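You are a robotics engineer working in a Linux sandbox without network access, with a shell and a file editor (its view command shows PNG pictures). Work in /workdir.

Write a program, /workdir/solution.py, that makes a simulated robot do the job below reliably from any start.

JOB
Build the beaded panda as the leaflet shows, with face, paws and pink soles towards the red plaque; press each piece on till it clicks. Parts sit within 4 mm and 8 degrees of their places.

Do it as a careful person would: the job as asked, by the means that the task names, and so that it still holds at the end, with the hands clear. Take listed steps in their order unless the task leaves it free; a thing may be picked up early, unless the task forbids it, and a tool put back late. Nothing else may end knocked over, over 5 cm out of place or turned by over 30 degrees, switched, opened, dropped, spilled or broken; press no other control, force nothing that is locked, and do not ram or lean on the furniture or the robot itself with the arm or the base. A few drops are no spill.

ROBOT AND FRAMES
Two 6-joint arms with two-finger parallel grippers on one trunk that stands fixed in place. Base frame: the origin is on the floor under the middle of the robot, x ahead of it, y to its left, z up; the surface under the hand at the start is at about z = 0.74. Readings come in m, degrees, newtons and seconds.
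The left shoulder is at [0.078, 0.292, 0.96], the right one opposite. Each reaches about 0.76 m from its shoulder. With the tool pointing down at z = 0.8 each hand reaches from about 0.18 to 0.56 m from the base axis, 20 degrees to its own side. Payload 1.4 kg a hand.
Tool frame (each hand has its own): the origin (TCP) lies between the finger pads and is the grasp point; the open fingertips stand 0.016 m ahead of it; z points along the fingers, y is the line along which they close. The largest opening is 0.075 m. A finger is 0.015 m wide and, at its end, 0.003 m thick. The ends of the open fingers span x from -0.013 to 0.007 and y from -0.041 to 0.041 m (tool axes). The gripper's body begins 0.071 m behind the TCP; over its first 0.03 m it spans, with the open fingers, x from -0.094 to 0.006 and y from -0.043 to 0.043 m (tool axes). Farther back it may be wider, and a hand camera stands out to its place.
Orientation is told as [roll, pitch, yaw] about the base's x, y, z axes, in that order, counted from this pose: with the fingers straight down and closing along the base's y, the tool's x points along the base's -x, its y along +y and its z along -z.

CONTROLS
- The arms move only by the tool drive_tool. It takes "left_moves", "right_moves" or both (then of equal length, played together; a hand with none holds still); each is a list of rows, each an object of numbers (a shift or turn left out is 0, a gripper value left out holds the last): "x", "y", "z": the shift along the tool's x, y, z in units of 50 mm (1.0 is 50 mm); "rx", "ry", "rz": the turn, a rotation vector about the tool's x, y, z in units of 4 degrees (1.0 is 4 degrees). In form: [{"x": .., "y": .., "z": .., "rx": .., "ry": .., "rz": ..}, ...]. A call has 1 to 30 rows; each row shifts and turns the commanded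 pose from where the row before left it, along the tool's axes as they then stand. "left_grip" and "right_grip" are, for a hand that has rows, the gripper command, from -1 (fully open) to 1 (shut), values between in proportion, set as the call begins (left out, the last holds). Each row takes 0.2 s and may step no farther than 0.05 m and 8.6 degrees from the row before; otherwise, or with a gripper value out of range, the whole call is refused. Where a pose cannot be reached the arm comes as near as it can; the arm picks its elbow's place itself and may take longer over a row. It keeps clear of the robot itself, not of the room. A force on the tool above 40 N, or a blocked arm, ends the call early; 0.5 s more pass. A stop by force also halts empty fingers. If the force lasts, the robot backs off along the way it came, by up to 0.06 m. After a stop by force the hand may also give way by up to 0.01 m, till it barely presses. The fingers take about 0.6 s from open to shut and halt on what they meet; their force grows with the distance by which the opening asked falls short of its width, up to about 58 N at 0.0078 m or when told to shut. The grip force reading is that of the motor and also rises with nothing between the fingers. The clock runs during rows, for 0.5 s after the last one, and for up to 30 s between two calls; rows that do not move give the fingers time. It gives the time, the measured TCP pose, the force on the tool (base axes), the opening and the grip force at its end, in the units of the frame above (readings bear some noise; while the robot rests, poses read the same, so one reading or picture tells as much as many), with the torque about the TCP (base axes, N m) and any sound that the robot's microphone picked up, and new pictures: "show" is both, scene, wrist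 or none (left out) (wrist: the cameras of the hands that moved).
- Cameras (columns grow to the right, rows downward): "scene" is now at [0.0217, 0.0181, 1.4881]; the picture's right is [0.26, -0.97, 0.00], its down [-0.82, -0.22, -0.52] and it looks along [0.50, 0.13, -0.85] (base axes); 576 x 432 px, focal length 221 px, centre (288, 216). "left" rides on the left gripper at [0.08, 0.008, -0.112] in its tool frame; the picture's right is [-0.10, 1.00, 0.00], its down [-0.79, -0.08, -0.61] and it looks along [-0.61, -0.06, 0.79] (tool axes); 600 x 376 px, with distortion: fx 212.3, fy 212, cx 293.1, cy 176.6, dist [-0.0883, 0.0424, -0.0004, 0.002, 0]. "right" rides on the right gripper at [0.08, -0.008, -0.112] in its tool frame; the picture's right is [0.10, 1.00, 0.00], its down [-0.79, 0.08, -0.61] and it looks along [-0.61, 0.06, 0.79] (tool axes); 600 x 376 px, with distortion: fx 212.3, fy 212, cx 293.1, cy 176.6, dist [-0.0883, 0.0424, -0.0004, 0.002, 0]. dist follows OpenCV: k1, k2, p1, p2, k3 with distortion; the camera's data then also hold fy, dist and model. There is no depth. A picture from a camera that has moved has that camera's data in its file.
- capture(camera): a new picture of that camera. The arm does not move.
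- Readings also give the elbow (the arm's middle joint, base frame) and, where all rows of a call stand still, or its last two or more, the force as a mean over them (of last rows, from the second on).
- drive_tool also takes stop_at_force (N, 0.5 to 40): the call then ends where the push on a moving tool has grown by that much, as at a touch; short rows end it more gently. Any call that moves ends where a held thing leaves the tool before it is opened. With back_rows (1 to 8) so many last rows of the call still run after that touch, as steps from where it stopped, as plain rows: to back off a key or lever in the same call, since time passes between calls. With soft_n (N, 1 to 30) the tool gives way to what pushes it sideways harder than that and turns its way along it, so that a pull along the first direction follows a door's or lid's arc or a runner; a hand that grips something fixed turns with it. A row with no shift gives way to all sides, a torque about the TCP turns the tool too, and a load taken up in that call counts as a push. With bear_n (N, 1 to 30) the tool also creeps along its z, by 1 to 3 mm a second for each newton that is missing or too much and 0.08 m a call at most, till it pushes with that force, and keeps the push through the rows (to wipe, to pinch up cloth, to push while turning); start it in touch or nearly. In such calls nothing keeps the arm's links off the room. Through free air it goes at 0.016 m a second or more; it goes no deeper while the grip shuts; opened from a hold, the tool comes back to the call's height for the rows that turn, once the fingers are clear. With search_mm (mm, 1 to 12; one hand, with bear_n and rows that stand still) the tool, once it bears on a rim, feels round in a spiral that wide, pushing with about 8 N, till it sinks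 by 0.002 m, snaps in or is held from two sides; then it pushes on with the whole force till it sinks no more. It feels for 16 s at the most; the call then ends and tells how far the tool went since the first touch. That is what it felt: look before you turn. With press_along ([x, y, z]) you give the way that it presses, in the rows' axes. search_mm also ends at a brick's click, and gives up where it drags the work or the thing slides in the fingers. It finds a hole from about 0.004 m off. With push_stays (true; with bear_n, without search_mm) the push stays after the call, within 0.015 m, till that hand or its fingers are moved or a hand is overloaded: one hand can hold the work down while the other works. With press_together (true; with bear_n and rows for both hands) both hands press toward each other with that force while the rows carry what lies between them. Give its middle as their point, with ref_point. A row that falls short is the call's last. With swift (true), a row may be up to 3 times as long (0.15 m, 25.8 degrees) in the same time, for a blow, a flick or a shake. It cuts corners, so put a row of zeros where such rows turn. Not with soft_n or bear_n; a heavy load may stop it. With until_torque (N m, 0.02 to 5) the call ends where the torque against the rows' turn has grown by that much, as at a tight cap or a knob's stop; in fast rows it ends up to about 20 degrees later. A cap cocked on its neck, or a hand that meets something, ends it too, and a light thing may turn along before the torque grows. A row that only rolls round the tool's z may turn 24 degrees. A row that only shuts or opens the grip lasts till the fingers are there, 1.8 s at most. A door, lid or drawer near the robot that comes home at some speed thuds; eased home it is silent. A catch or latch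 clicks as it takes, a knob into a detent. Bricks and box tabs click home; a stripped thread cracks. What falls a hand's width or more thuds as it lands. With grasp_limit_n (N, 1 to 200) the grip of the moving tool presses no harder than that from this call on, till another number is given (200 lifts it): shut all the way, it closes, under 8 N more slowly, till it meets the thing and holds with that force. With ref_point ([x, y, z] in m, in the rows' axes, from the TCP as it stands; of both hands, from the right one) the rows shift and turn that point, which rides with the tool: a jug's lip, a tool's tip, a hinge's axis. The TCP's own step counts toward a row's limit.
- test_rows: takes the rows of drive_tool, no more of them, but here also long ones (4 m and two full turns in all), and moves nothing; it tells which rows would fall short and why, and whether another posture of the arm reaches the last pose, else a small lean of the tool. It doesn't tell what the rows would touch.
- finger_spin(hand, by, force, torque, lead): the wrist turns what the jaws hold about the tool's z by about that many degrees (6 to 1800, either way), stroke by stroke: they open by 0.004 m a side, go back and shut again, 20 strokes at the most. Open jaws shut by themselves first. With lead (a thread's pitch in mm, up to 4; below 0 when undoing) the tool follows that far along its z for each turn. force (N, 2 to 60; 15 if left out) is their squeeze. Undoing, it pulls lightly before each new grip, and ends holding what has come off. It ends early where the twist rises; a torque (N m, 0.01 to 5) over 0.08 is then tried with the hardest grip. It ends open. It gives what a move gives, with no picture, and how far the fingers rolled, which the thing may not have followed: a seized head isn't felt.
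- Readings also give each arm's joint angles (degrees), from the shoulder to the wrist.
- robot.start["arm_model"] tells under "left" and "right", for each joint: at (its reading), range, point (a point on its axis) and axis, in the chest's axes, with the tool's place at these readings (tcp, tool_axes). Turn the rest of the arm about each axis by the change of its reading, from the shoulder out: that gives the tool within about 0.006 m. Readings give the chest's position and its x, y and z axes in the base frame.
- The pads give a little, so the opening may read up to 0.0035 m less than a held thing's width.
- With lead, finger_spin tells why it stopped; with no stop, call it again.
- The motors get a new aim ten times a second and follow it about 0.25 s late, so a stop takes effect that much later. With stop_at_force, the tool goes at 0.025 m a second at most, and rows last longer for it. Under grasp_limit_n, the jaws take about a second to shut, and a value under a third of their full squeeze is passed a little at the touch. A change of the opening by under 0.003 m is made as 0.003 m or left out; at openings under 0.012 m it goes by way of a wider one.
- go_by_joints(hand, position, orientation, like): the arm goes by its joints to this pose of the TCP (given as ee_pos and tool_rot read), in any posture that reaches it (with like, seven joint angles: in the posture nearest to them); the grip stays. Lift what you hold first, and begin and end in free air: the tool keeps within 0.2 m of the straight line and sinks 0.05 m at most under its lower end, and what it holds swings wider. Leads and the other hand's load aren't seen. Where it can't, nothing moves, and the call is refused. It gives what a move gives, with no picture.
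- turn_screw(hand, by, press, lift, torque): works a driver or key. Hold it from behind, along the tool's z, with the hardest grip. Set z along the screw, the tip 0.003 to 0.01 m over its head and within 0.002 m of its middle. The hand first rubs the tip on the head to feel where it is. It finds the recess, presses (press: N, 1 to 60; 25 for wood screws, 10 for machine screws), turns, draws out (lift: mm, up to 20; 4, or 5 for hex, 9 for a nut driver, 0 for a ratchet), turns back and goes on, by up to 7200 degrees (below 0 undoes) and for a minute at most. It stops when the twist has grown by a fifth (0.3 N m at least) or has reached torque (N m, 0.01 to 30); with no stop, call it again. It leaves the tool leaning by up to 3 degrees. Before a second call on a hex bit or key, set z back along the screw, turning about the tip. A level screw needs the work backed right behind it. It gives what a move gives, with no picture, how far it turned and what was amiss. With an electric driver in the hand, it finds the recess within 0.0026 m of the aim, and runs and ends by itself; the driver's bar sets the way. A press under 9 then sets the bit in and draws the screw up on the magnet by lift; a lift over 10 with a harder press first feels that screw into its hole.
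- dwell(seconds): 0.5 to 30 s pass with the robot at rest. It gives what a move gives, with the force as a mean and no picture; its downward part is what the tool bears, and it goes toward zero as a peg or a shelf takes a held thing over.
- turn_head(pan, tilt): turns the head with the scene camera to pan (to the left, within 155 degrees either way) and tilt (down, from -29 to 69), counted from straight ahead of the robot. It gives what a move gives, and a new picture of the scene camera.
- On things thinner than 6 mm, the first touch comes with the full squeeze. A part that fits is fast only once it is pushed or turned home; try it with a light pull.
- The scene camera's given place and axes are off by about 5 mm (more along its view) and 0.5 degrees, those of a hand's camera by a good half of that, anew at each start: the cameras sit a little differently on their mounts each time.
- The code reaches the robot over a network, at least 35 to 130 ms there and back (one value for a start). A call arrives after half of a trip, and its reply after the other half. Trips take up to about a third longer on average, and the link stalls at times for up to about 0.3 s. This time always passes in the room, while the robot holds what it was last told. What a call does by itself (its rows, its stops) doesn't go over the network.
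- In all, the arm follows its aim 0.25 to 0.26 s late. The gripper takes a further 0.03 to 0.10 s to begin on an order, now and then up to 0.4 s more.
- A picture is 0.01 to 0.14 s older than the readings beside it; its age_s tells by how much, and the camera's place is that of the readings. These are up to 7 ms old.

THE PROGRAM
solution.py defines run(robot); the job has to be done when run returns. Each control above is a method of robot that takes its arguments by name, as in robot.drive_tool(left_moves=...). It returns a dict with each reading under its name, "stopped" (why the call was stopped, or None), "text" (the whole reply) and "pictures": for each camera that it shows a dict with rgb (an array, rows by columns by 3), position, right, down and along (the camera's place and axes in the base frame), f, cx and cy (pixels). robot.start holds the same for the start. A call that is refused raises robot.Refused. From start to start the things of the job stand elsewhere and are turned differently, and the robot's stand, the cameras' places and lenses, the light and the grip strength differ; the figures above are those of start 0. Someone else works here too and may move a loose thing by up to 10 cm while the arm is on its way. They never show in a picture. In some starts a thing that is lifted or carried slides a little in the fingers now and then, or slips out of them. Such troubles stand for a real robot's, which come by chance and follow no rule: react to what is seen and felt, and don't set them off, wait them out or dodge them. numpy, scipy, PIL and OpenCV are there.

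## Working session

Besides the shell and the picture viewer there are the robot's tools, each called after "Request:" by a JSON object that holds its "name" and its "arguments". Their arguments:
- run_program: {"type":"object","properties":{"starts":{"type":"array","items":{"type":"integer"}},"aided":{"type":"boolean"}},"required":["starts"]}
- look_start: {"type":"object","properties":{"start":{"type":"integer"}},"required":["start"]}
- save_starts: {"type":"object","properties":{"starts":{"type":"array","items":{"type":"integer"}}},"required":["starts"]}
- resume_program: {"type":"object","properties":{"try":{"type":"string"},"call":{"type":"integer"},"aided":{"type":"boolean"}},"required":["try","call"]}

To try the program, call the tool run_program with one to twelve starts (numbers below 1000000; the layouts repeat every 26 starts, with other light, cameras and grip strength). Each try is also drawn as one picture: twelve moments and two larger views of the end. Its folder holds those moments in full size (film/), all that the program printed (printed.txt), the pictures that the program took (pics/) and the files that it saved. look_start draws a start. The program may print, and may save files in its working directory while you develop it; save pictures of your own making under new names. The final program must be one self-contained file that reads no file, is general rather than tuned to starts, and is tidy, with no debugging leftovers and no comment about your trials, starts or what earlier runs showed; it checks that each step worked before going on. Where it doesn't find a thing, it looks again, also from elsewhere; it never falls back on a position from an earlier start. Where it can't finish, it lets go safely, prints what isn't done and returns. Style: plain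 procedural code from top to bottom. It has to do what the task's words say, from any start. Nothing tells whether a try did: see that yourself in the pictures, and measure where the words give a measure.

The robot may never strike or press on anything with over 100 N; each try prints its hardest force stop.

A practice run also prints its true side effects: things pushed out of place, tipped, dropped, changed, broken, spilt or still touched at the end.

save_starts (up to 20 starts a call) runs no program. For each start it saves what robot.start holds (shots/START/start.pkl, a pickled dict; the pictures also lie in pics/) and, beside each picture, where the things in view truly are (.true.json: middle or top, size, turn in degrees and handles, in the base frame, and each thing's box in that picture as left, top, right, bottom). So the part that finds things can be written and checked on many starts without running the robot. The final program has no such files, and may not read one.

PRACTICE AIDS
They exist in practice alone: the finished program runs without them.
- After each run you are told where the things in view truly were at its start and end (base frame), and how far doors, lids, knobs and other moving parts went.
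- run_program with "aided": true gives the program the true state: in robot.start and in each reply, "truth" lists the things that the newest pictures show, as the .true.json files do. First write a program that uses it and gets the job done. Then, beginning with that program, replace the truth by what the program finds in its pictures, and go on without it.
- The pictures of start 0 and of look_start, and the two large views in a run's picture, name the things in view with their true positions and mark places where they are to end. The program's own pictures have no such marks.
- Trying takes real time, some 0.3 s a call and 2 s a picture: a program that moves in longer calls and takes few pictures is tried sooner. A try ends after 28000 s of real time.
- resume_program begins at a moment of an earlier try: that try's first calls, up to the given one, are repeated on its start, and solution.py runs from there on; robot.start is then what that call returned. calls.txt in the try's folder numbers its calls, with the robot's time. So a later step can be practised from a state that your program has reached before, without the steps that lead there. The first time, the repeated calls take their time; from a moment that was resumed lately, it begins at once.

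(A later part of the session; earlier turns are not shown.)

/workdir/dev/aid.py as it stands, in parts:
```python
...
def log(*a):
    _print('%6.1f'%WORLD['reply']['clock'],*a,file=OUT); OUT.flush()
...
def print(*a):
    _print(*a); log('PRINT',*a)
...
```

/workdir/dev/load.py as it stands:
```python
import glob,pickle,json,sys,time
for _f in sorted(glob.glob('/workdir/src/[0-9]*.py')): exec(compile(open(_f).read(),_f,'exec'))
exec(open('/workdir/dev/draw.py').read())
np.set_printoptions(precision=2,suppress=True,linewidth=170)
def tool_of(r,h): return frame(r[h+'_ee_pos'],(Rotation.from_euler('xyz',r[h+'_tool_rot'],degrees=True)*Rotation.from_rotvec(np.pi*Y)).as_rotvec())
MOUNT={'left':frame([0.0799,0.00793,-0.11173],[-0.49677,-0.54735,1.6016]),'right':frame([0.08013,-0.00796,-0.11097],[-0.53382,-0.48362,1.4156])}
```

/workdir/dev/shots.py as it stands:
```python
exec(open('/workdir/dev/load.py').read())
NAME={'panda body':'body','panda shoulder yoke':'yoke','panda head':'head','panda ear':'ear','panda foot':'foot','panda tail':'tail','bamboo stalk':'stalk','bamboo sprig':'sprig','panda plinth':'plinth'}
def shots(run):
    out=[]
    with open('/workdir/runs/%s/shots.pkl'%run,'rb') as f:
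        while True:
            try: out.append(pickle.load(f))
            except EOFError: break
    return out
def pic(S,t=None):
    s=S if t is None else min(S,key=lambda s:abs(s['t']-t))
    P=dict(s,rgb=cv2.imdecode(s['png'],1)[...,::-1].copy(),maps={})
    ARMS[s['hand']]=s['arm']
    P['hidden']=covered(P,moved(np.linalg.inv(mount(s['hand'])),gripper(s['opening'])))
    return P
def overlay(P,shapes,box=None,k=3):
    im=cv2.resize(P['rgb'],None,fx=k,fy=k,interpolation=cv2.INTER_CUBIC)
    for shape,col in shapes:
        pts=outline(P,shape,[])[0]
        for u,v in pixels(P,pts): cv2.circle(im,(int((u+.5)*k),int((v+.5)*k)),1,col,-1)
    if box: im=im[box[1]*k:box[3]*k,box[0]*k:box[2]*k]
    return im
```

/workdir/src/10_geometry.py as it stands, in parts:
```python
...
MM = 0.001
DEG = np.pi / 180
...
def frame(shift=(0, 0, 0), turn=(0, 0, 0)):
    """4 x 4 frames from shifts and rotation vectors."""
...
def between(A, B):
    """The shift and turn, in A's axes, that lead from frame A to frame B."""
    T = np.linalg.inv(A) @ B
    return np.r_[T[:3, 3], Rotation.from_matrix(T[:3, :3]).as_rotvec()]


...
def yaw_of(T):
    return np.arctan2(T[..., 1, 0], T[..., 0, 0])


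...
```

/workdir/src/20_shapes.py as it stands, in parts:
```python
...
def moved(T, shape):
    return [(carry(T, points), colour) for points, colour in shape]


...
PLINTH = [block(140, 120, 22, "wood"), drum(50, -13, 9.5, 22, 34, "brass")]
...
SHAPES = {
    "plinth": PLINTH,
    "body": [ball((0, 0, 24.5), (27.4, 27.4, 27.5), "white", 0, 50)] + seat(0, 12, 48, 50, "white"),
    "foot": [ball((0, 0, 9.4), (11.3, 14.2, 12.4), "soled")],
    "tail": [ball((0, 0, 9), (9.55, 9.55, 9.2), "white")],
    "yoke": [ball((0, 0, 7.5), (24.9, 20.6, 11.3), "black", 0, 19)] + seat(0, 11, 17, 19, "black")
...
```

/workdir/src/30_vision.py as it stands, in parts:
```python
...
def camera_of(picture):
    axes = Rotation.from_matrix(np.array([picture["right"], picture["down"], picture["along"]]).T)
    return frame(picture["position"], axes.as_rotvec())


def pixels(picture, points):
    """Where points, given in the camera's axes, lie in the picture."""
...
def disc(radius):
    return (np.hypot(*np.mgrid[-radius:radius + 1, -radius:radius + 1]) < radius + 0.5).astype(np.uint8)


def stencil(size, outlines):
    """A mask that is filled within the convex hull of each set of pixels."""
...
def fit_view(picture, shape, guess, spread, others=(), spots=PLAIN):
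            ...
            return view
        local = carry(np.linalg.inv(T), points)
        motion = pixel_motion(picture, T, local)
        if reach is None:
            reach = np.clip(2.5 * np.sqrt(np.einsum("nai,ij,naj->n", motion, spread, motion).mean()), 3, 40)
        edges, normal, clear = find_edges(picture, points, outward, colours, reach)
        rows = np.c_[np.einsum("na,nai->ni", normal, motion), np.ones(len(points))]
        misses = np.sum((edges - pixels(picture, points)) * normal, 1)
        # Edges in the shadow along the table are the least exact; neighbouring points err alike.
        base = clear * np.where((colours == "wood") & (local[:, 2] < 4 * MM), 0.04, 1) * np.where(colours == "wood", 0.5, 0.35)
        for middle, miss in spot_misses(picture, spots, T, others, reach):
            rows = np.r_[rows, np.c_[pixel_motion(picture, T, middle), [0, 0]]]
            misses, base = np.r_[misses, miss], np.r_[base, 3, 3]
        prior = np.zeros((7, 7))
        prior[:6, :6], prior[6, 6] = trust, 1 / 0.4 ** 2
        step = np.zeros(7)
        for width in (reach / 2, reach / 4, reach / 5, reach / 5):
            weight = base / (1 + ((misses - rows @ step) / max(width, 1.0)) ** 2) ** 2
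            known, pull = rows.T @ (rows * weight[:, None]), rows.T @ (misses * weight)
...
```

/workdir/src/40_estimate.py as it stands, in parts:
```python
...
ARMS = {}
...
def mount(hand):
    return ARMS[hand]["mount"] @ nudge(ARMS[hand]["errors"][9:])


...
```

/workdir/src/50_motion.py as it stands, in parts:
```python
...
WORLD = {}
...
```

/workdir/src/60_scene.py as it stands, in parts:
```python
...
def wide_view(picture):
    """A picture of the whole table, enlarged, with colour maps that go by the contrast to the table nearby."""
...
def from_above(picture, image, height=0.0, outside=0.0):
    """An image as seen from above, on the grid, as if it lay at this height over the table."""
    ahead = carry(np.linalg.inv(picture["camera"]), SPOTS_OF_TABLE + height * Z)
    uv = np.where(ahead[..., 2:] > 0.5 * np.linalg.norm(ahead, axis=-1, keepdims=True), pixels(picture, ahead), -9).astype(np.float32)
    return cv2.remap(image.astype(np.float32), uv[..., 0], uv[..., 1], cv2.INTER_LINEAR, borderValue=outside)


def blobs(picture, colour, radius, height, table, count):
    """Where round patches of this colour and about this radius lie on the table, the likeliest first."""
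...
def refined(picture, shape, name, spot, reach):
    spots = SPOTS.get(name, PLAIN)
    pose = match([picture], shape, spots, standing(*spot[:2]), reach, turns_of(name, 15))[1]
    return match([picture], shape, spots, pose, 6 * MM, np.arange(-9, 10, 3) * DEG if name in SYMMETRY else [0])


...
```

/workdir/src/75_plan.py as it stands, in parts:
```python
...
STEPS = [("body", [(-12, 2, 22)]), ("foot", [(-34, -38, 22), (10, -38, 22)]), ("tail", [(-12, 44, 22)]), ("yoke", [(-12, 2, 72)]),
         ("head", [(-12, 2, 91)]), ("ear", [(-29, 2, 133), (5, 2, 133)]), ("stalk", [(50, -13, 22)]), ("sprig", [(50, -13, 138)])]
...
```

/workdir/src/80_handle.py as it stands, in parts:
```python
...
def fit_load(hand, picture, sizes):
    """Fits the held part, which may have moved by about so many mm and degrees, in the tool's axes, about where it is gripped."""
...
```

View /tmp/m.png

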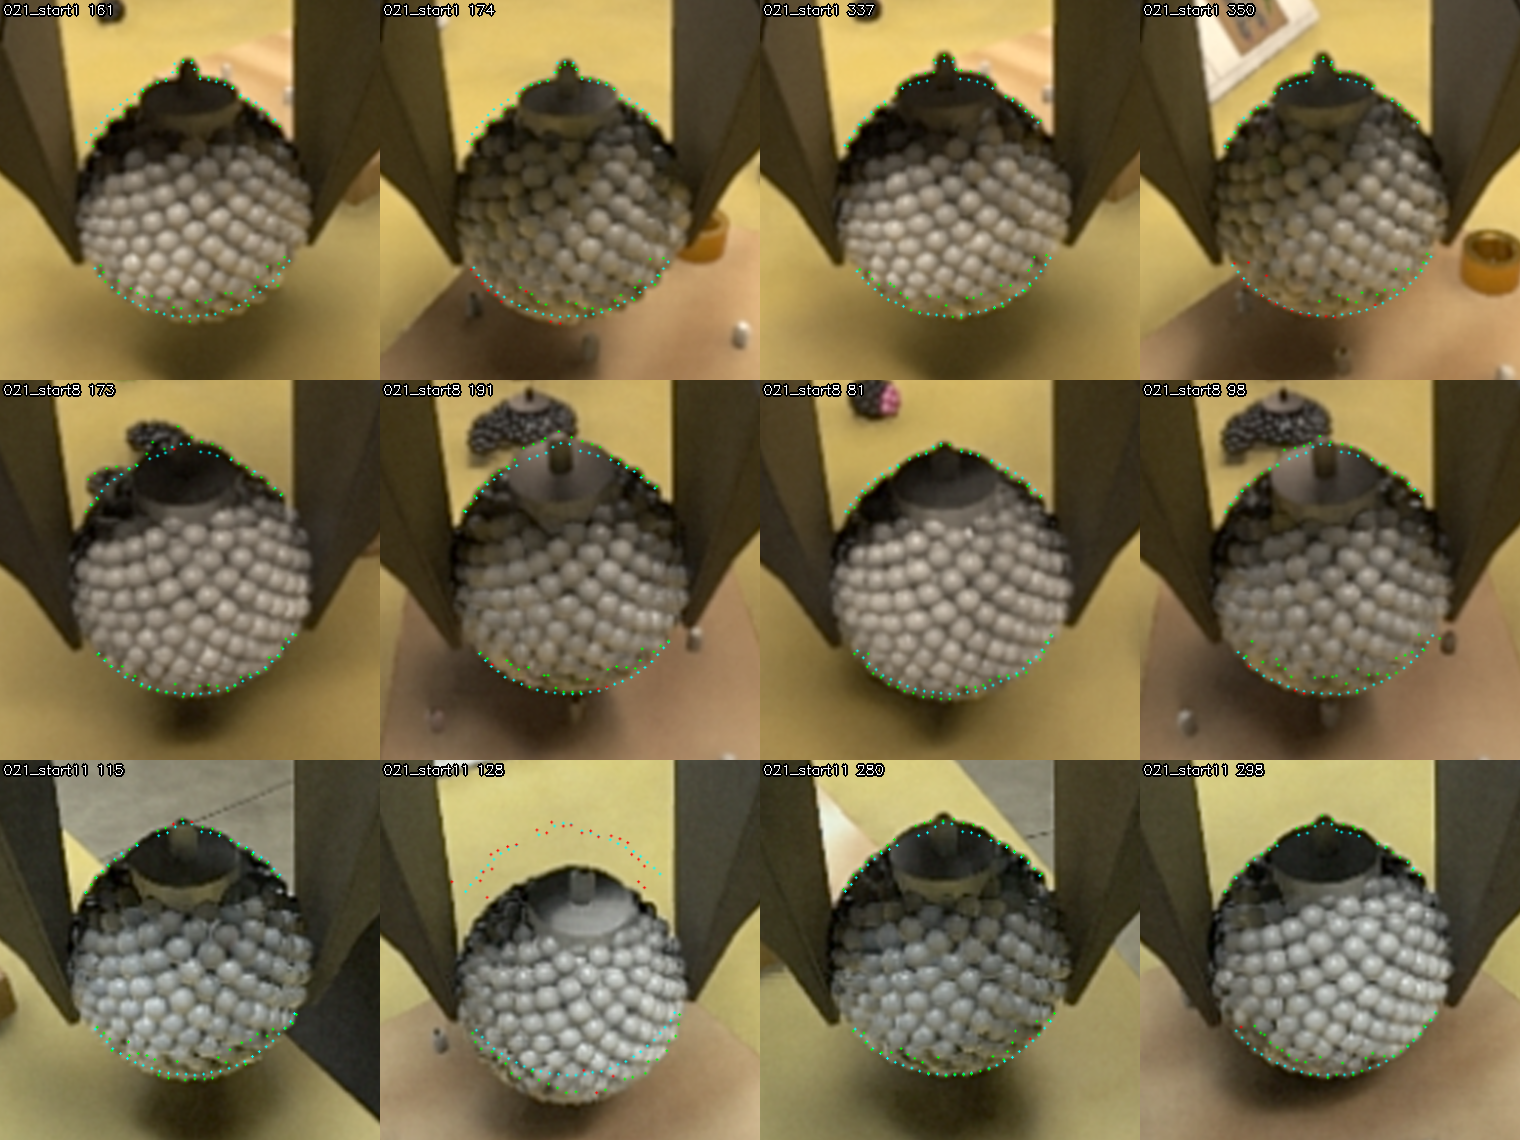

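```bash
cd /workdir; awk '$1>537 && $1<1010' runs/021_start1/out.txt | grep -v "press moved" | cut -c1-230 | head -48; echo; grep survey runs/021_start8/out.txt | cut -c1-300 | sed -n '1p;8,14p'; ls runs/021_start8/pics | grep scene.png | tail -30 | head -12
```

```text
 537.2 PRESSED ON [-12.   2.  22.] yaw 0.0
 546.2 survey base [503.6  28.3 740. ] yaw -102.0 head(310,108)0.74 yoke(447,-254)0.72 sprig(330,200)0.74 stalk(355,-184)0.57 ear(559,249)0.82 ear(374,54)0.75 tail(449,-167)0.76 ear(445,-108)0.67 ear(402,-88)0.64 head(715,-268)0.2
 546.2 shift left [15. 20.] [-44.7 -89.4   0. ] yaw -0.0
 562.9 base left [501.1  29.8 739.3] yaw -101.3 2 [(0.93, 1), (0.81, 2)] TRUE-est [-2.1 -3.8  0.7] yaw -0.7 tilt 0
 568.0    update plinth [499.5  30.6 738.9] yaw -101.2 vs track [-1.6  0.8 -0.4] match 0.73 n 173 strain 1 TRUE-est [-0.5 -4.6  1.1] yaw -0.8 tilt 0
 571.0    sink to 0.0 True off [ 2. -1.  6.] F [1.2, -1.3, 0.8]
 590.0 survey base [426.6  84.7 740. ] yaw -102.0 head(310,108)0.74 yoke(447,-253)0.72 stalk(357,-186)0.58 sprig(330,200)0.74 ear(559,249)0.81 tail(449,-168)0.77 foot(352,64)0.63 ear(444,-108)0.67 ear(402,-88)0.63 head(716,-268)0.
 605.2 base left [425.5  84.3 739.9] yaw -101.2 2 [(0.9, 2), (0.94, 2)] TRUE-est [-1.5 -3.3  0.1] yaw -0.8 tilt 0
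 605.2 plan foot left inf (-34, -38, 22) grasp [ -0. -30.] [-34. -38.  22.] yaw 0.0
 625.1 located left foot [348.9  66.  741.4] yaw 179.8 doubt [0.6 0.8 1.1 0.4 0.4 1.6] [(0.94, 1), (0.79, 2), (0.93, 0), (0.83, 1)] TRUE-est [-1.9 -3.  -1.4] yaw -2.8 tilt 0
 625.1 plan foot left inf (-34, -38, 22) grasp [ -0. -30.] [-34. -38.  22.] yaw 0.0
 625.1 PRINT no way to move the foot
 634.3 survey base [426.6  84.7 740. ] yaw -102.0 head(310,108)0.74 yoke(447,-254)0.73 sprig(330,200)0.74 stalk(354,-184)0.57 ear(559,249)0.82 tail(449,-168)0.77 ear(445,-108)0.66 foot!(348,65)0.63 ear(402,-88)0.65 head(716,-268)0
 634.3 plan foot left inf (-34, -38, 22) grasp [ -0. -30.] [-34. -38.  22.] yaw 0.0
 659.8 located left foot [348.2  67.1 741.7] yaw 176.4 doubt [0.6 0.8 1.  0.4 0.4 1.7] [(0.74, 3), (0.86, 5), (0.76, 2), (0.97, 0)] TRUE-est [-1.2 -4.1 -1.7] yaw 0.6 tilt 0
 659.8 plan foot left inf (-34, -38, 22) grasp [ -0. -30.] [-34. -38.  22.] yaw 0.0
 659.8 PRINT no way to move the foot
 669.0 survey base [426.6  84.7 740. ] yaw -102.0 head(310,108)0.74 yoke(447,-254)0.72 sprig(330,200)0.74 stalk(354,-184)0.57 ear(559,249)0.82 tail(449,-168)0.76 foot!(348,67)0.63 ear(445,-108)0.67 ear(402,-88)0.62 head(715,-267)0
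 669.0 plan foot left inf (-34, -38, 22) grasp [ -0. -30.] [-34. -38.  22.] yaw 0.0
 694.6 located left foot [349.4  67.9 742. ] yaw -179.5 doubt [0.7 0.7 1.  0.4 0.4 1.5] [(0.91, 1), (0.71, 2), (0.97, 0), (0.97, 3)] TRUE-est [-2.4 -4.9 -2. ] yaw -3.5 tilt 0
 694.6 plan foot left inf (-34, -38, 22) grasp [ -0. -30.] [-34. -38.  22.] yaw 0.0
 694.6 PRINT no way to move the foot
 703.0 survey base [426.6  84.7 740. ] yaw -102.0 head(310,108)0.73 yoke(447,-254)0.73 sprig(330,200)0.73 stalk(355,-184)0.57 ear(559,249)0.81 tail(449,-168)0.77 foot!(349,67)0.63 ear(445,-108)0.67 ear(402,-88)0.63 tail(660,115)0.
 703.0 plan ear left 1.3 (-34, -38, 22) grasp [60. 30.] [-34. -38.  22.] yaw 0.0
 726.8 located left foot [560.1 252.6 740.9] yaw 98.8 doubt [0.7 0.5 1.1 0.4 0.4 3.1] [(1.0, 0), (1.0, 3), (0.97, 1), (1.0, 0), (0.97, 0)] TRUE-est [-1.1 -6.6 -0.9] yaw -0.8 tilt 0
 726.8 plan foot left 8.2 None grasp [-90.  10.] [305. -53. 740.] yaw -15.0
 734.1    update foot [560.2 254.3 740.5] yaw 99.2 vs track [ 0.1  1.5 -0.3] match 1.00 n 31 strain 2 TRUE-est [-1.2 -8.3 -0.5] yaw -1.2 tilt 0
 738.0    sink to 16.0 True off [ 1.   0.5 16.1] F [-3.5, 0.9, 0.9]
 739.5    update foot [560.1 254.1 740.4] yaw 99.0 vs track [ 0.   1.3 -0.3] match 1.00 n 35 strain 1 TRUE-est [-1.1 -8.1 -0.4] yaw -1.0 tilt 0
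 741.3    sink to 0.0 True off [ 0.6 -1.4  2.9] F [1.2, 0.5, 0.6]
 748.5    load foot w 22.3 shift(tool) [-0.1 -0.3 -0.1] turn(tool) [-0.   0.   0.1] match 1.00 n 19 TRUE-est [-0.6 -7.5 -1.1] yaw -0.4 tilt 1
 761.1    sink to 8.0 True off [-2.   1.7  6. ] F [-0.4, -0.4, 0.3]
 763.3    sink to -14.0 False off [ 0.1 -1.6  2.9] F [0.9, 0.0, 3.2]
 767.4 put down [305. -53. 740.] yaw -15.0
 777.4 survey base [426.6  84.7 740. ] yaw -102.0 head(310,107)0.74 yoke(447,-254)0.73 sprig(330,200)0.75 stalk(355,-184)0.58 foot!(305,-52)1.00 tail(449,-168)0.78 ear(445,-108)0.66 ear(402,-88)0.63 head(715,-268)0.25 tail(660,114
 777.4 plan foot right 2.2 (10, -38, 22) grasp [90. 30.] [ 10. -38.  22.] yaw 0.0
 818.6 base right [425.7  84.3 740. ] yaw -102.9 7 [(0.83, 2), (0.92, 1), (0.91, 1), (0.92, 1), (0.9, 1), (0.86, 1), (0.95, 2)] TRUE-est [-1.7 -3.3 -0. ] yaw 0.9 tilt 0
 818.6 calibrated right [-0.  -0.1  0.3  1.7 -3.7  2.1] [ 1.7 14.8 -0.7 -1.5  0.4  3. ] [ 0.1 -0.1 -0.3]
 839.2 located right foot [303.4 -52.8 741.2] yaw -17.3 doubt [0.6 0.6 1.  0.4 0.4 1.2] [(1.0, 1), (1.0, 0), (0.97, 1), (0.97, 3), (1.0, 1)] TRUE-est [ 2.6 -5.2 -1.2] yaw 1.3 tilt 0
 839.2 plan foot right 3.5 (-34, -38, 22) grasp [90. 40.] [-34. -38.  22.] yaw 0.0
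 846.2    update foot [302.5 -52.9 741.5] yaw -16.9 vs track [-0.8 -0.1  0.4] match 0.92 n 37 strain 2 TRUE-est [ 3.5 -5.1 -1.5] yaw 0.9 tilt 0
 850.1    sink to 16.0 True off [-0.7 -0.4 16.8] F [-0.5, -1.1, 0.9]
 850.9    update foot [301.2 -52.9 741.8] yaw -16.8 vs track [-2.3 -0.4  1. ] match 0.97 n 36 strain 5 TRUE-est [ 4.8 -5.1 -1.8] yaw 0.8 tilt 0
 852.9    sink to 0.0 True off [ 0.7  0.4 -0.9] F [0.6, 0.0, -0.2]
 860.0    load foot w 22.3 shift(tool) [-1.1  0.5 -0.8] turn(tool) [0.1 0.  1.4] match 1.00 n 19 TRUE-est [ 4.1 -5.9 -3.1] yaw 2.0 tilt 0
 872.2 base right [425.7  84.  740.8] yaw -103.3 2 [(0.69, 1), (0.95, 3)] TRUE-est [-1.7 -3.  -0.8] yaw 1.3 tilt 0
 878.9    load foot w 22.3 shift(tool) [-0.2 -0.3  0.8] turn(tool) [-0.2 -3.9 -0.7] match 1.00 n 19 TRUE-est [-2.9 -4.1 -2.6] yaw 1.4 tilt 0
 878.9    update plinth [425.   84.2 741.7] yaw -103.1 vs track [-0.4  0.   0.6] match 0.60 n 149 strain 2 TRUE-est [-1.  -3.2 -1.7] yaw 1.1 tilt 0

   2.3 survey base [492.9 220.7 740. ] yaw -102.0 body(349,358)0.89 head(363,263)0.81 yoke(463,40)0.77 stalk(437,-46)0.62 ear(317,193)0.82 sprig(585,50)0.76 tail(384,197)0.71 foot(537,384)0.66 ear(594,332)0.60 head(766,-86)0.29 tail(706,301)0.26
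 595.6 survey base [492.9 220.7 740. ] yaw -102.0 head(363,263)0.82 yoke(463,40)0.76 stalk(437,-46)0.60 sprig(585,50)0.78 tail(383,197)0.71 ear(595,333)0.59 head(766,-86)0.28 tail(707,301)0.26
 681.1 survey base [492.9 220.7 740. ] yaw -102.0 head(363,263)0.82 yoke(463,40)0.76 stalk(437,-46)0.62 sprig(585,50)0.78 ear(593,332)0.56 head(766,-86)0.29 tail(706,301)0.26
 765.0 survey base [492.9 220.7 740. ] yaw -102.0 head(363,263)0.82 stalk(437,-46)0.61 sprig(585,50)0.78 ear(594,332)0.57 head(766,-86)0.29 tail(706,301)0.26
 898.2 survey base [492.9 220.7 740. ] yaw -102.0 stalk(437,-46)0.61 sprig(585,50)0.77 ear(594,332)0.60 head(766,-86)0.28 tail(706,301)0.26
1064.0 survey base [492.9 220.7 740. ] yaw -102.0 stalk(437,-46)0.61 sprig(585,49)0.77 ear(595,332)0.59 head(766,-86)0.28 tail(707,301)0.26
1169.2 survey base [492.9 220.7 740. ] yaw -102.0 stalk(437,-46)0.61 sprig(585,50)0.78 ear(594,332)0.58 head(766,-86)0.29 tail(706,301)0.26
1255.0 survey base [492.9 220.7 740. ] yaw -102.0 stalk(437,-46)0.60 sprig(585,50)0.77 head(766,-86)0.30 tail(705,300)0.27
1011_scene.png
1012_scene.png
1013_scene.png
1014_scene.png
1015_scene.png
1016_scene.png
1017_scene.png
1018_scene.png
1019_scene.png
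1020_scene.png
1021_scene.png
1022_scene.png
```

```bash
cd /workdir; python - <<'E'
import cv2,glob,numpy as np
a=cv2.imread(sorted(glob.glob('runs/021_start8/pics/*scene.png'),key=lambda f:int(f.split('/')[-1].split('_')[0]))[-1])
b=cv2.imread(sorted(glob.glob('runs/021_start17/pics/*scene.png'),key=lambda f:int(f.split('/')[-1].split('_')[0]))[-1])
c=cv2.imread(sorted(glob.glob('runs/021_start19/pics/*scene.png'),key=lambda f:int(f.split('/')[-1].split('_')[0]))[-1])
d=cv2.imread(sorted(glob.glob('runs/021_start1/pics/*scene.png'),key=lambda f:int(f.split('/')[-1].split('_')[0]))[-1])
r=[cv2.resize(i[130:290,190:400],None,fx=3.6,fy=3.6,interpolation=cv2.INTER_CUBIC) for i in (a,b,c,d)]
cv2.imwrite('/tmp/m.png',np.vstack([np.hstack(r[:2]),np.hstack(r[2:])]))
E
```

```text
(no output)
```

View /tmp/m.png

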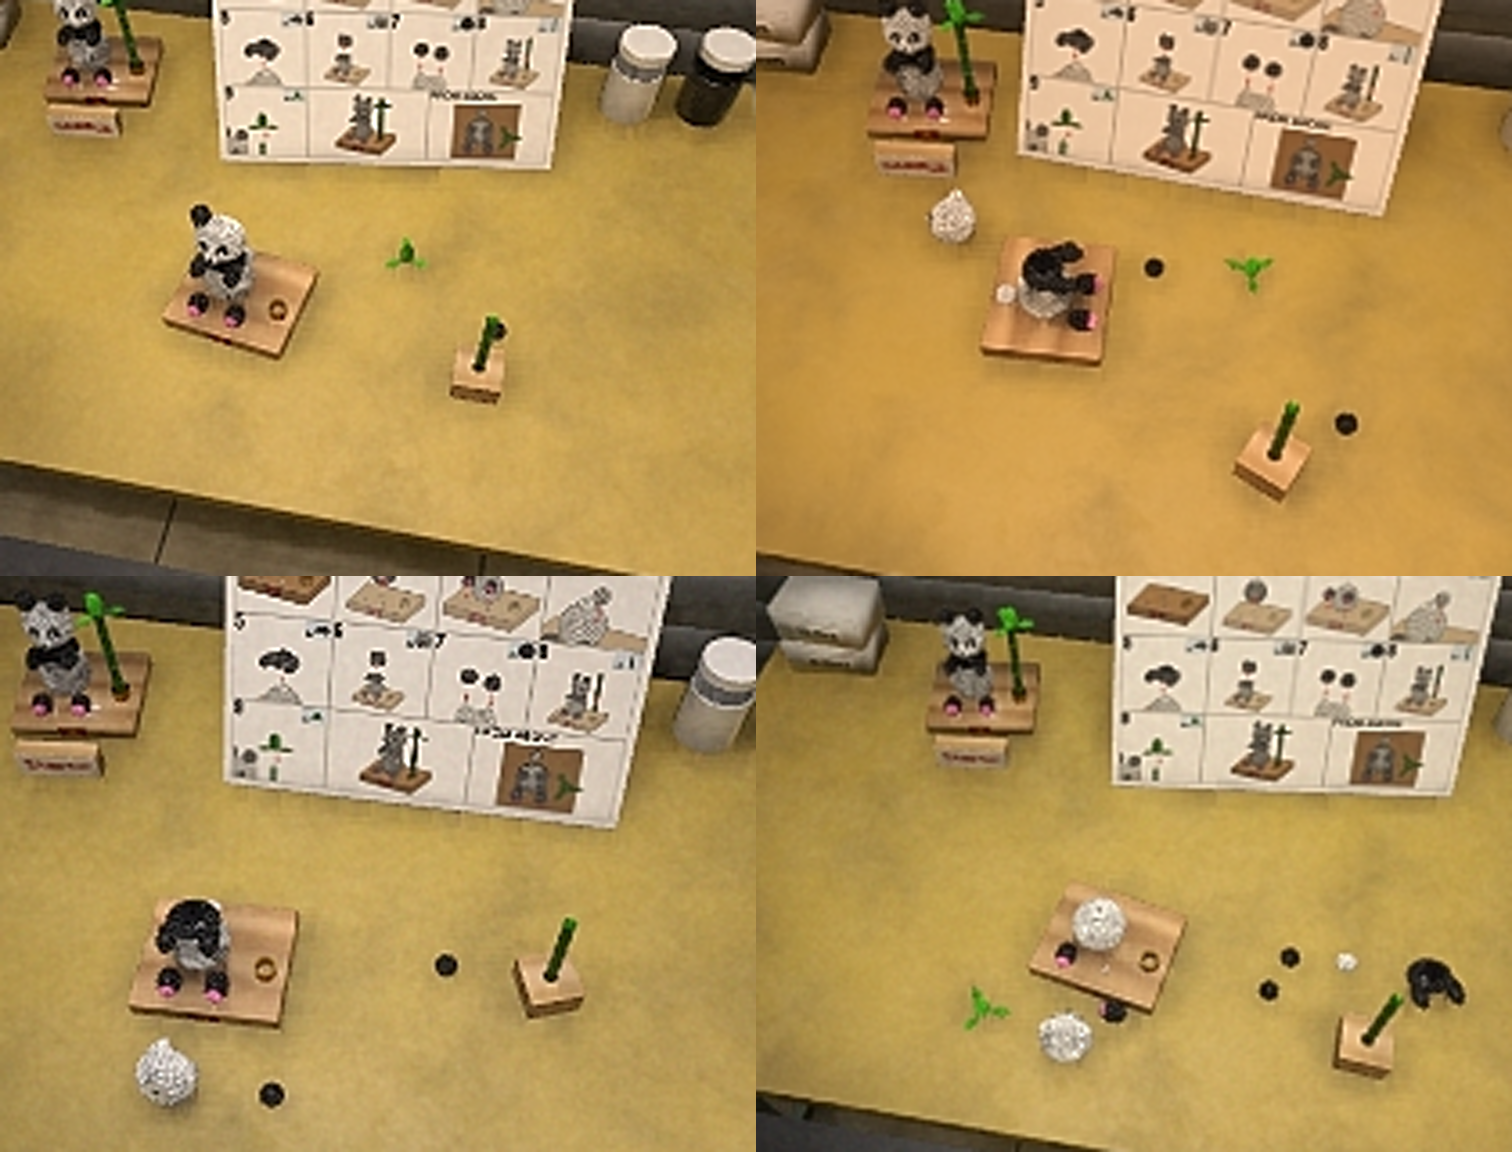

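```bash
cd /workdir; cat > /tmp/v.py <<'E'
exec(open('/workdir/dev/shots.py').read())
def grain(picture):
    light = np.log(picture["rgb"].astype(np.float32).mean(-1) + 12)
    fine = cv2.GaussianBlur(light, (0, 0), 0.8) - cv2.GaussianBlur(light, (0, 0), 3)
    return fine / np.sqrt(cv2.GaussianBlur(fine * fine, (0, 0), 5) + 0.03 ** 2)
def slid(A,B,H):
    mask=cv2.dilate(stencil(A['hidden'].shape,[pixels(A,p) for p,_ in moved(H['frame'],SHAPES[H['name']])]),disc(2))*(~cv2.dilate(A['hidden'].astype(np.uint8),disc(2)).astype(bool))
    x,y,w,h=cv2.boundingRect(mask)
    t=(grain(A)*mask)[y:y+h,x:x+w]; g=np.pad(grain(B),25)[y:y+h+50,x:x+w+50]
    c=cv2.matchTemplate(g,t,cv2.TM_CCORR)/np.sqrt(cv2.matchTemplate(g*g,mask[y:y+h,x:x+w].astype(np.float32),cv2.TM_CCORR)*np.sum(t*t))
    k=np.unravel_index(c.argmax(),c.shape)
    return (k[1]-25,k[0]-25),c.max(),c[25,25]
for s in (0,17,1,19,8,11):
    S=shots('021_start%d'%s); ref=None; out=[]
    for sh in S:
        H=sh['arm']['held']
        if not H: ref=None; continue
        P=pic(sh)
        if ref is None:
            if out: print(s,' '.join(out))
            ref=P; H0=H; out=['%4.0f %-5s'%(sh['t'],H['name'])]; continue
        d,m,z=slid(ref,P,H0); out.append('| %d,%d %.2f/%.2f'%(*d,m,z))
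    print(s,' '.join(out))
E
OMP_NUM_THREADS=1 python /tmp/v.py
```

```text
0   82 body  | 1,-1 0.41/0.28 | 0,0 0.86/0.86 | 0,0 0.88/0.88 | 0,0 0.87/0.87
0  170 foot  | -1,0 0.68/0.60 | 0,-1 0.66/0.62 | -1,0 0.70/0.64 | -1,0 0.67/0.63
0  256 foot  | 0,1 0.51/0.50 | 0,0 0.68/0.68 | 0,0 0.56/0.56 | 0,0 0.49/0.49
0  370 tail  | 0,-1 0.43/0.42 | -6,24 0.30/-0.18 | 0,0 0.73/0.73 | 0,0 0.70/0.70
0  514 yoke 
0  583 yoke  | 0,0 0.67/0.67 | 0,0 0.63/0.63 | 0,0 0.59/0.59
0  669 yoke  | 0,1 0.47/0.46 | 0,0 0.46/0.46 | 0,1 0.40/0.33 | 0,1 0.39/0.32
0  878 yoke  | 0,0 0.55/0.55 | 0,0 0.41/0.41 | 0,1 0.46/0.42
0  968 yoke 
17   76 body  | -1,1 0.57/0.52 | -1,1 0.50/0.37 | 0,0 0.75/0.75 | 0,0 0.72/0.72
17  205 foot  | 0,0 0.92/0.92 | 0,0 0.87/0.87 | 0,0 0.86/0.86 | 0,0 0.78/0.78
17  298 foot  | 0,0 0.88/0.88 | 0,0 0.57/0.57 | -1,0 0.57/0.56 | -1,0 0.50/0.46
17  407 tail  | -3,-10 0.36/-0.32 | 9,-25 0.36/-0.02 | 0,0 0.55/0.55 | 0,0 0.46/0.46
17  507 yoke  | 0,0 0.76/0.76 | 0,0 0.61/0.61 | 0,0 0.58/0.58 | 0,0 0.52/0.52
1   73 body  | 0,0 0.65/0.65 | 0,-1 0.56/0.55 | 0,-1 0.49/0.40
1  161 body  | 0,0 0.76/0.76 | 0,0 0.53/0.53 | 0,-1 0.60/0.59
1  248 body  | 0,0 0.58/0.58 | 0,-2 0.49/0.28 | 0,0 0.59/0.59
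1  337 body  | 0,0 0.78/0.78 | 0,0 0.53/0.53 | 0,0 0.63/0.63
1  429 body  | 0,0 0.71/0.71 | 0,-2 0.47/0.31 | 0,0 0.58/0.58
1  505 body  | 0,0 0.77/0.77 | 0,0 0.78/0.78 | 0,0 0.66/0.66 | 0,0 0.66/0.66
1  748 foot 
1  860 foot  | 0,0 0.74/0.74 | 0,0 0.77/0.77 | 0,-1 0.62/0.62 | 1,0 0.62/0.61
19   83 body  | 0,0 0.56/0.56 | 0,0 0.80/0.80 | 0,0 0.71/0.71
19  175 body  | 0,0 0.84/0.84 | 0,0 0.82/0.82 | 0,0 0.68/0.68 | 0,0 0.69/0.69
19  263 foot  | 0,0 0.77/0.77 | 0,0 0.75/0.75 | 0,0 0.89/0.89 | 0,0 0.72/0.72
19  360 foot 
19  440 foot  | 0,0 0.79/0.79 | 0,0 0.87/0.87 | 0,0 0.80/0.80 | 0,0 0.65/0.65
19  540 tail  | -18,-3 0.35/0.19 | -5,-7 0.38/0.11 | -1,0 0.58/0.57 | 0,0 0.44/0.44
19  624 yoke  | -1,-23 0.19/0.09 | -6,-8 0.10/0.03 | 2,6 0.17/0.08
19  678 yoke  | 0,0 0.87/0.87 | 0,0 0.88/0.88 | 0,0 0.91/0.91 | 0,0 0.91/0.91
19  757 head  | 0,0 0.73/0.73 | 0,0 0.74/0.74 | 0,0 0.82/0.82 | 0,0 0.81/0.81
19  948 head  | 0,0 0.84/0.84 | 0,0 0.86/0.86 | 0,0 0.82/0.82 | 0,0 0.80/0.80
19 1124 head  | 0,0 0.80/0.80 | 0,0 0.70/0.70 | 0,0 0.77/0.77 | 0,0 0.76/0.76
19 1292 head  | 0,0 0.76/0.76 | 0,0 0.75/0.75 | 0,0 0.76/0.76 | 0,0 0.77/0.77
8   81 body  | 0,-1 0.51/0.38 | 0,0 0.77/0.77 | 0,0 0.68/0.68
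8  173 body  | 0,-1 0.40/0.39 | 0,0 0.77/0.77 | -1,1 0.49/0.31
8  274 body  | 0,0 0.76/0.76 | 0,0 0.70/0.70 | 0,0 0.62/0.62 | 0,0 0.64/0.64
8  390 foot  | 0,0 0.84/0.84 | 0,0 0.75/0.75 | 0,0 0.77/0.77 | 0,0 0.56/0.56
8  480 foot 
8  551 foot  | 0,0 0.82/0.82 | 0,0 0.80/0.80 | 0,0 0.74/0.74 | 0,0 0.76/0.76
8  640 tail  | -6,13 0.38/0.30 | -1,0 0.39/0.37 | 0,0 0.66/0.66 | 0,0 0.66/0.66
8  721 yoke  | 0,0 0.86/0.86 | 0,0 0.72/0.72 | 0,0 0.79/0.79 | 0,0 0.80/0.80
8  796 head  | 0,0 0.59/0.59 | 0,0 0.67/0.67 | 0,0 0.76/0.76 | 0,0 0.76/0.76
8  968 head  | 0,0 0.64/0.64 | 0,0 0.67/0.67 | -1,-1 0.66/0.44 | -1,-1 0.67/0.43
8 1123 head  | 0,0 0.94/0.94 | 0,0 0.84/0.84 | 0,0 0.85/0.85 | 0,0 0.86/0.86
8 1215 ear   | 0,0 0.92/0.92 | 0,0 0.87/0.87 | 0,0 0.79/0.79 | 0,0 0.79/0.79
11  115 body  | -1,-14 0.26/-0.03 | -5,-6 0.24/-0.02 | -2,-15 0.26/-0.04 | -2,-15 0.26/-0.05
11  280 body  | 0,0 0.62/0.62 | 0,0 0.57/0.57 | 0,0 0.67/0.67 | 0,0 0.68/0.68
11  488 foot  | 0,0 0.88/0.88 | 0,0 0.94/0.94 | 0,0 0.88/0.88 | 0,0 0.66/0.66
11  582 foot  | 0,0 0.86/0.86 | 0,0 0.74/0.74 | 0,0 0.83/0.83 | 0,0 0.60/0.60
11  675 tail  | 0,1 0.34/0.30 | -11,-24 0.35/0.21 | 0,0 0.42/0.42 | 3,-11 0.34/0.15
11  753 yoke  | 0,-1 0.41/0.33 | 0,-1 0.41/0.33 | 0,-1 0.56/0.53 | 0,-1 0.58/0.55
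11  846 head  | 0,0 0.85/0.85 | 0,0 0.83/0.83 | 0,0 0.82/0.82 | 0,0 0.82/0.82
11 1024 head  | 0,0 0.54/0.54 | 0,0 0.55/0.55 | 0,0 0.67/0.67 | 0,0 0.68/0.68
11 1193 head  | 0,0 0.58/0.58 | 0,0 0.66/0.66 | 0,0 0.75/0.75 | 0,0 0.75/0.75
11 1327 head  | 0,0 0.83/0.83 | 0,0 0.84/0.84 | 0,0 0.90/0.90 | 0,0 0.89/0.89
11 1493 head  | 0,-1 0.48/0.33 | 0,-1 0.45/0.30 | 0,0 0.74/0.74 | 0,0 0.75/0.75
11 1673 head  | 0,0 0.79/0.79 | 0,0 0.70/0.70 | 0,0 0.74/0.74 | 0,0 0.74/0.74
11 1852 head  | 0,0 0.76/0.76 | 0,0 0.73/0.73 | 0,0 0.71/0.71 | 0,0 0.74/0.74
11 2022 head  | 0,0 0.73/0.73 | 0,0 0.65/0.65 | 0,0 0.69/0.69 | 0,0 0.70/0.70
11 2193 head  | 0,0 0.68/0.68 | 0,0 0.67/0.67 | 0,0 0.72/0.72 | 0,0 0.76/0.76
11 2364 head  | 0,0 0.63/0.63 | 0,0 0.74/0.74 | 0,0 0.70/0.70 | 0,0 0.73/0.73
11 2537 head  | 0,0 0.72/0.72 | 0,0 0.67/0.67 | 0,0 0.73/0.73 | 0,0 0.75/0.75
```

```bash
cd /workdir; cat > /tmp/v.py <<'E'
exec(open('/workdir/dev/shots.py').read())
seen=set()
for s in (0,17,19,8,11):
    S=shots('021_start%d'%s)
    for sh in S:
        for t in sh['truth']:
            if t['name'] in NAME and t['tilt']==0 and not sh['arm']['held']:
                k=(NAME[t['name']],tuple(t['foot_top_z']))
                if k not in seen: seen.add(k); print(s,k,t['size'] if 'size' in t else '')
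print(S[-1]['truth'][0])
S=shots('021_start19'); print([t for t in S[-1]['truth'] if 'head' in t['name']])
E
OMP_NUM_THREADS=1 python /tmp/v.py | sort -k2,2; grep -E "truly|tipped|drop" runs/021_start19/printed.txt | head -3; awk '$1>1391 && $1<1470' runs/021_start19/out.txt | cut -c1-250
```

```text
[{'name': 'panda head', 'centre': [0.285, 0.228, 0.76], 'size': [0.054, 0.053, 0.05], 'yaw': 69.0, 'tilt': 109, 'foot_top_z': [0.716, 0.803]}]
{'name': 'panda plinth', 'centre': [0.447, 0.06, 0.757], 'size': [0.14, 0.12, 0.034], 'yaw': 101.0, 'tilt': 0, 'foot_top_z': [0.74, 0.774]}
0 ('body', (0.74, 0.798)) [0.056, 0.056, 0.058]
0 ('body', (0.762, 0.82)) [0.056, 0.056, 0.058]
0 ('ear', (0.74, 0.758)) [0.022, 0.022, 0.018]
0 ('foot', (0.74, 0.762)) [0.024, 0.03, 0.022]
0 ('foot', (0.762, 0.784)) [0.024, 0.03, 0.022]
0 ('head', (0.74, 0.79)) [0.054, 0.053, 0.05]
0 ('plinth', (0.74, 0.774)) [0.14, 0.12, 0.034]
0 ('sprig', (0.74, 0.766)) [0.045, 0.051, 0.026]
0 ('stalk', (0.746, 0.87)) [0.012, 0.012, 0.124]
0 ('tail', (0.74, 0.759)) [0.02, 0.02, 0.019]
0 ('tail', (0.762, 0.781)) [0.02, 0.02, 0.019]
0 ('yoke', (0.74, 0.767)) [0.057, 0.059, 0.027]
19 ('yoke', (0.813, 0.839)) [0.057, 0.059, 0.027]
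1391.7 PRINT the head does not go on
1396.4    send left 22 ['heard: thud', 'stopped in row 21 (left hand): the held thing left the tool; the commanded pose is now the measured one'] F [-0.2, -0.3, -2.2] w 0.0
1396.4 PRINT stopped in row 21 (left hand): the held thing left the tool; the commanded pose is now the measured one
1396.4 survey base [397.2 209.2 740. ] yaw -87.0 head(283,267)0.73 sprig(218,61)0.74 stalk(423,-97)0.57 ear(278,129)0.72 ear(429,-4)0.69 body(766,-246)0.29
1396.4 plan head left 2.4 (-12, 2, 91) grasp [180.  10.] [-12.   2.  91.] yaw 0.0
1409.2 PRINT the head is not where it seemed to be
1417.6 survey base [397.2 209.2 740. ] yaw -87.0 head(276,220)0.69 sprig(218,61)0.75 stalk(423,-97)0.56 ear(278,129)0.72 ear(430,-4)0.71
1417.6 plan head left 0.0 (-12, 2, 91) grasp [90. 10.] [-12.   2.  91.] yaw 0.0
1459.9 located left body [278.3 219.7 737.3] yaw -162.0 doubt [0.5 0.5 0.8 0.4 0.4 0.8] [(0.49, 2), (0.61, 1), (0.52, 2), (0.59, 0), (0.55, 0)] TRUE-est [126.7   8.3  24.7] yaw -0.0 tilt 0
1467.0 survey base [397.2 209.2 740. ] yaw -87.0 body!(278,219)0.69 sprig(218,61)0.75 stalk(423,-97)0.59 ear(278,129)0.72 ear(430,-3)0.69 head(634,-136)0.26
1467.0 plan head left inf (-12, 2, 91) grasp [ -0. -30.] [-12.   2.  91.] yaw 0.0
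```

```bash
cd /workdir; python - <<'E'
import re
s=open('src/30_vision.py').read()
old=s[s.index("        # Edges in the shadow along the table"):s.index("        for middle, miss in spot_misses")]
new='''        # Edges along the table and the tinted underside of white things are the least exact; neighbouring points err alike.
        low = np.where(colours == "wood", local[:, 2] < 4 * MM, (colours == "white") & (outward @ T[:3, 2] < LOW))
        base = clear * np.where(low, 0.04, 1) * np.where(colours == "wood", 0.5, 0.35)
'''
s=s.replace(old,new)
open('src/30_vision.py','w').write(s)
E
cat > /tmp/v.py <<'E'
exec(open('/workdir/dev/shots.py').read())
res={}
for s in (0,17,1,19,8,11):
    S=shots('021_start%d'%s); ref=None
    for sh in S:
        H=sh['arm']['held']
        if not H or H['name'] not in('body','head','tail'): ref=None; continue
        P=pic(sh); h=P['hand']
        if ref is None: ref=H; key=(H['name'],s,int(sh['t']))
        ARMS[h]=dict(ARMS[h],held=ref)
        for LOW in (-2,-0.35,-0.15):
            v=fit_load(h,P,np.array([3,0.7,0.7,1,1,4]))
            d=between(ref['frame'],v['frame']); R=(mount(h)@ref['frame'])[:3,:3]
            res.setdefault(LOW,{}).setdefault(key,[]).append((R@d[:3])*1e3)
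for LOW in res:
    for n in ('body','head','tail'):
        a=[np.array(v) for k,v in res[LOW].items() if k[0]==n and k!=('body',11,115)]
        print(LOW,n,'mean',np.vstack(a).mean(0),'between',np.std([x.mean(0) for x in a],0),'within',np.sqrt(np.mean([x.var(0) for x in a],0)))
E
OMP_NUM_THREADS=1 python /tmp/v.py
```

```text
-2 body mean [-0.82 -0.03 -0.02] between [0.82 0.16 0.06] within [0.89 0.21 0.07]
-2 head mean [-0.4   0.01 -0.1 ] between [0.77 0.34 0.08] within [0.51 0.2  0.1 ]
-2 tail mean [-0.06 -0.01  0.  ] between [0.38 0.09 0.02] within [0.31 0.05 0.01]
-0.35 body mean [-0.61 -0.05 -0.03] between [0.79 0.14 0.05] within [0.51 0.16 0.03]
-0.35 head mean [-0.74  0.01 -0.01] between [0.57 0.22 0.07] within [0.76 0.21 0.05]
-0.35 tail mean [ 0.1  -0.01  0.01] between [0.4  0.06 0.02] within [0.55 0.05 0.02]
-0.15 body mean [-0.61 -0.04 -0.03] between [0.8  0.14 0.05] within [0.52 0.16 0.02]
-0.15 head mean [-0.74  0.01 -0.01] between [0.57 0.23 0.08] within [0.76 0.21 0.05]
-0.15 tail mean [ 0.1  -0.01  0.01] between [0.4  0.06 0.02] within [0.55 0.05 0.02]
```

```bash
cd /workdir; python - <<'E'
s=open('src/30_vision.py').read()
old=s[s.index("        # Edges along the table and the tinted"):s.index("        for middle, miss in spot_misses")]
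new='''        # Edges in the shadow along the table are the least exact; neighbouring points err alike.
        base = clear * np.where((colours == "wood") & (local[:, 2] < 4 * MM), 0.04, 1) * np.where(colours == "wood", 0.5, 0.35)
'''
open('src/30_vision.py','w').write(s.replace(old,new))
E
cat >> dev/shots.py <<'E'
def scenes(run):
    return sorted(glob.glob('/workdir/runs/%s/pics/*scene.png'%run),key=lambda f:int(f.split('/')[-1].split('_')[0]))
def scene(f):
    j=json.load(open(f[:-4]+'.json')); P=dict(j,rgb=cv2.imread(f)[...,::-1].copy())
    return P
def built_upto(n):
    b=list(PLINTH)
    for name,p in [(n_,p) for n_,ps in STEPS for p in ps][:n]: b=b+moved(frame(np.array(p)*MM),SHAPES[name])
    return b
E
ls runs/021_start17/pics | tail -3; cat $(ls runs/021_start17/pics/*scene.json | tail -1); cat > /tmp/v.py <<'E'
exec(open('/workdir/dev/shots.py').read())
for run,n in (('021_start17',5),('021_start0',4),('021_start8',7)):
    P=scene(scenes(run)[-1]); WORLD['built']=built_upto(n)
    P=wide_view(dict(P,camera=camera_of(P),hidden=np.zeros(P['rgb'].shape[:2],bool)))
    table=from_above(P,P['maps']['table'])
    for spot in blobs(P,'wood',65*MM,20*MM,table,3):
        s,T=refined(P,WORLD['built'],'plinth',spot,30*MM); print(run,spot,s,T[:2,3],yaw_of(T)/DEG)
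E
OMP_NUM_THREADS=1 python /tmp/v.py
```

```text
431_scene.png
432_scene.json
432_scene.png
{"position": [0.0248, 0.0126, 1.4902], "right": [0.1743, -0.9847, 0.0], "down": [-0.8256, -0.1461, -0.5451], "along": [0.5367, 0.095, -0.8384], "f": 239.5, "cx": 288.0, "cy": 216.0, "age_s": 0.029}021_start17 [0.46 0.17 0.74] 0.28219297916296265 [0.48 0.16] -177.0
021_start17 [ 0.36 -0.08  0.74] 0.06493150118269359 [ 0.35 -0.11] 114.0
021_start17 [0.73 0.32 0.74] 0.40286133976998434 [0.76 0.36] -87.00000000000001
021_start0 [0.4  0.23 0.74] 0.29075828891467037 [0.42 0.23] -168.0
021_start0 [ 0.39 -0.12  0.74] 0.08782215928029158 [ 0.37 -0.09] -30.00000000000003
021_start0 [0.75 0.36 0.74] 0.25450236632328044 [0.77 0.4 ] -18.000000000000004
021_start8 [0.49 0.19 0.74] 0.6359794866625011 [0.49 0.22] -99.0
021_start8 [ 0.43 -0.05  0.74] 0.08264270772017748 [ 0.42 -0.02] -24.000000000000004
```

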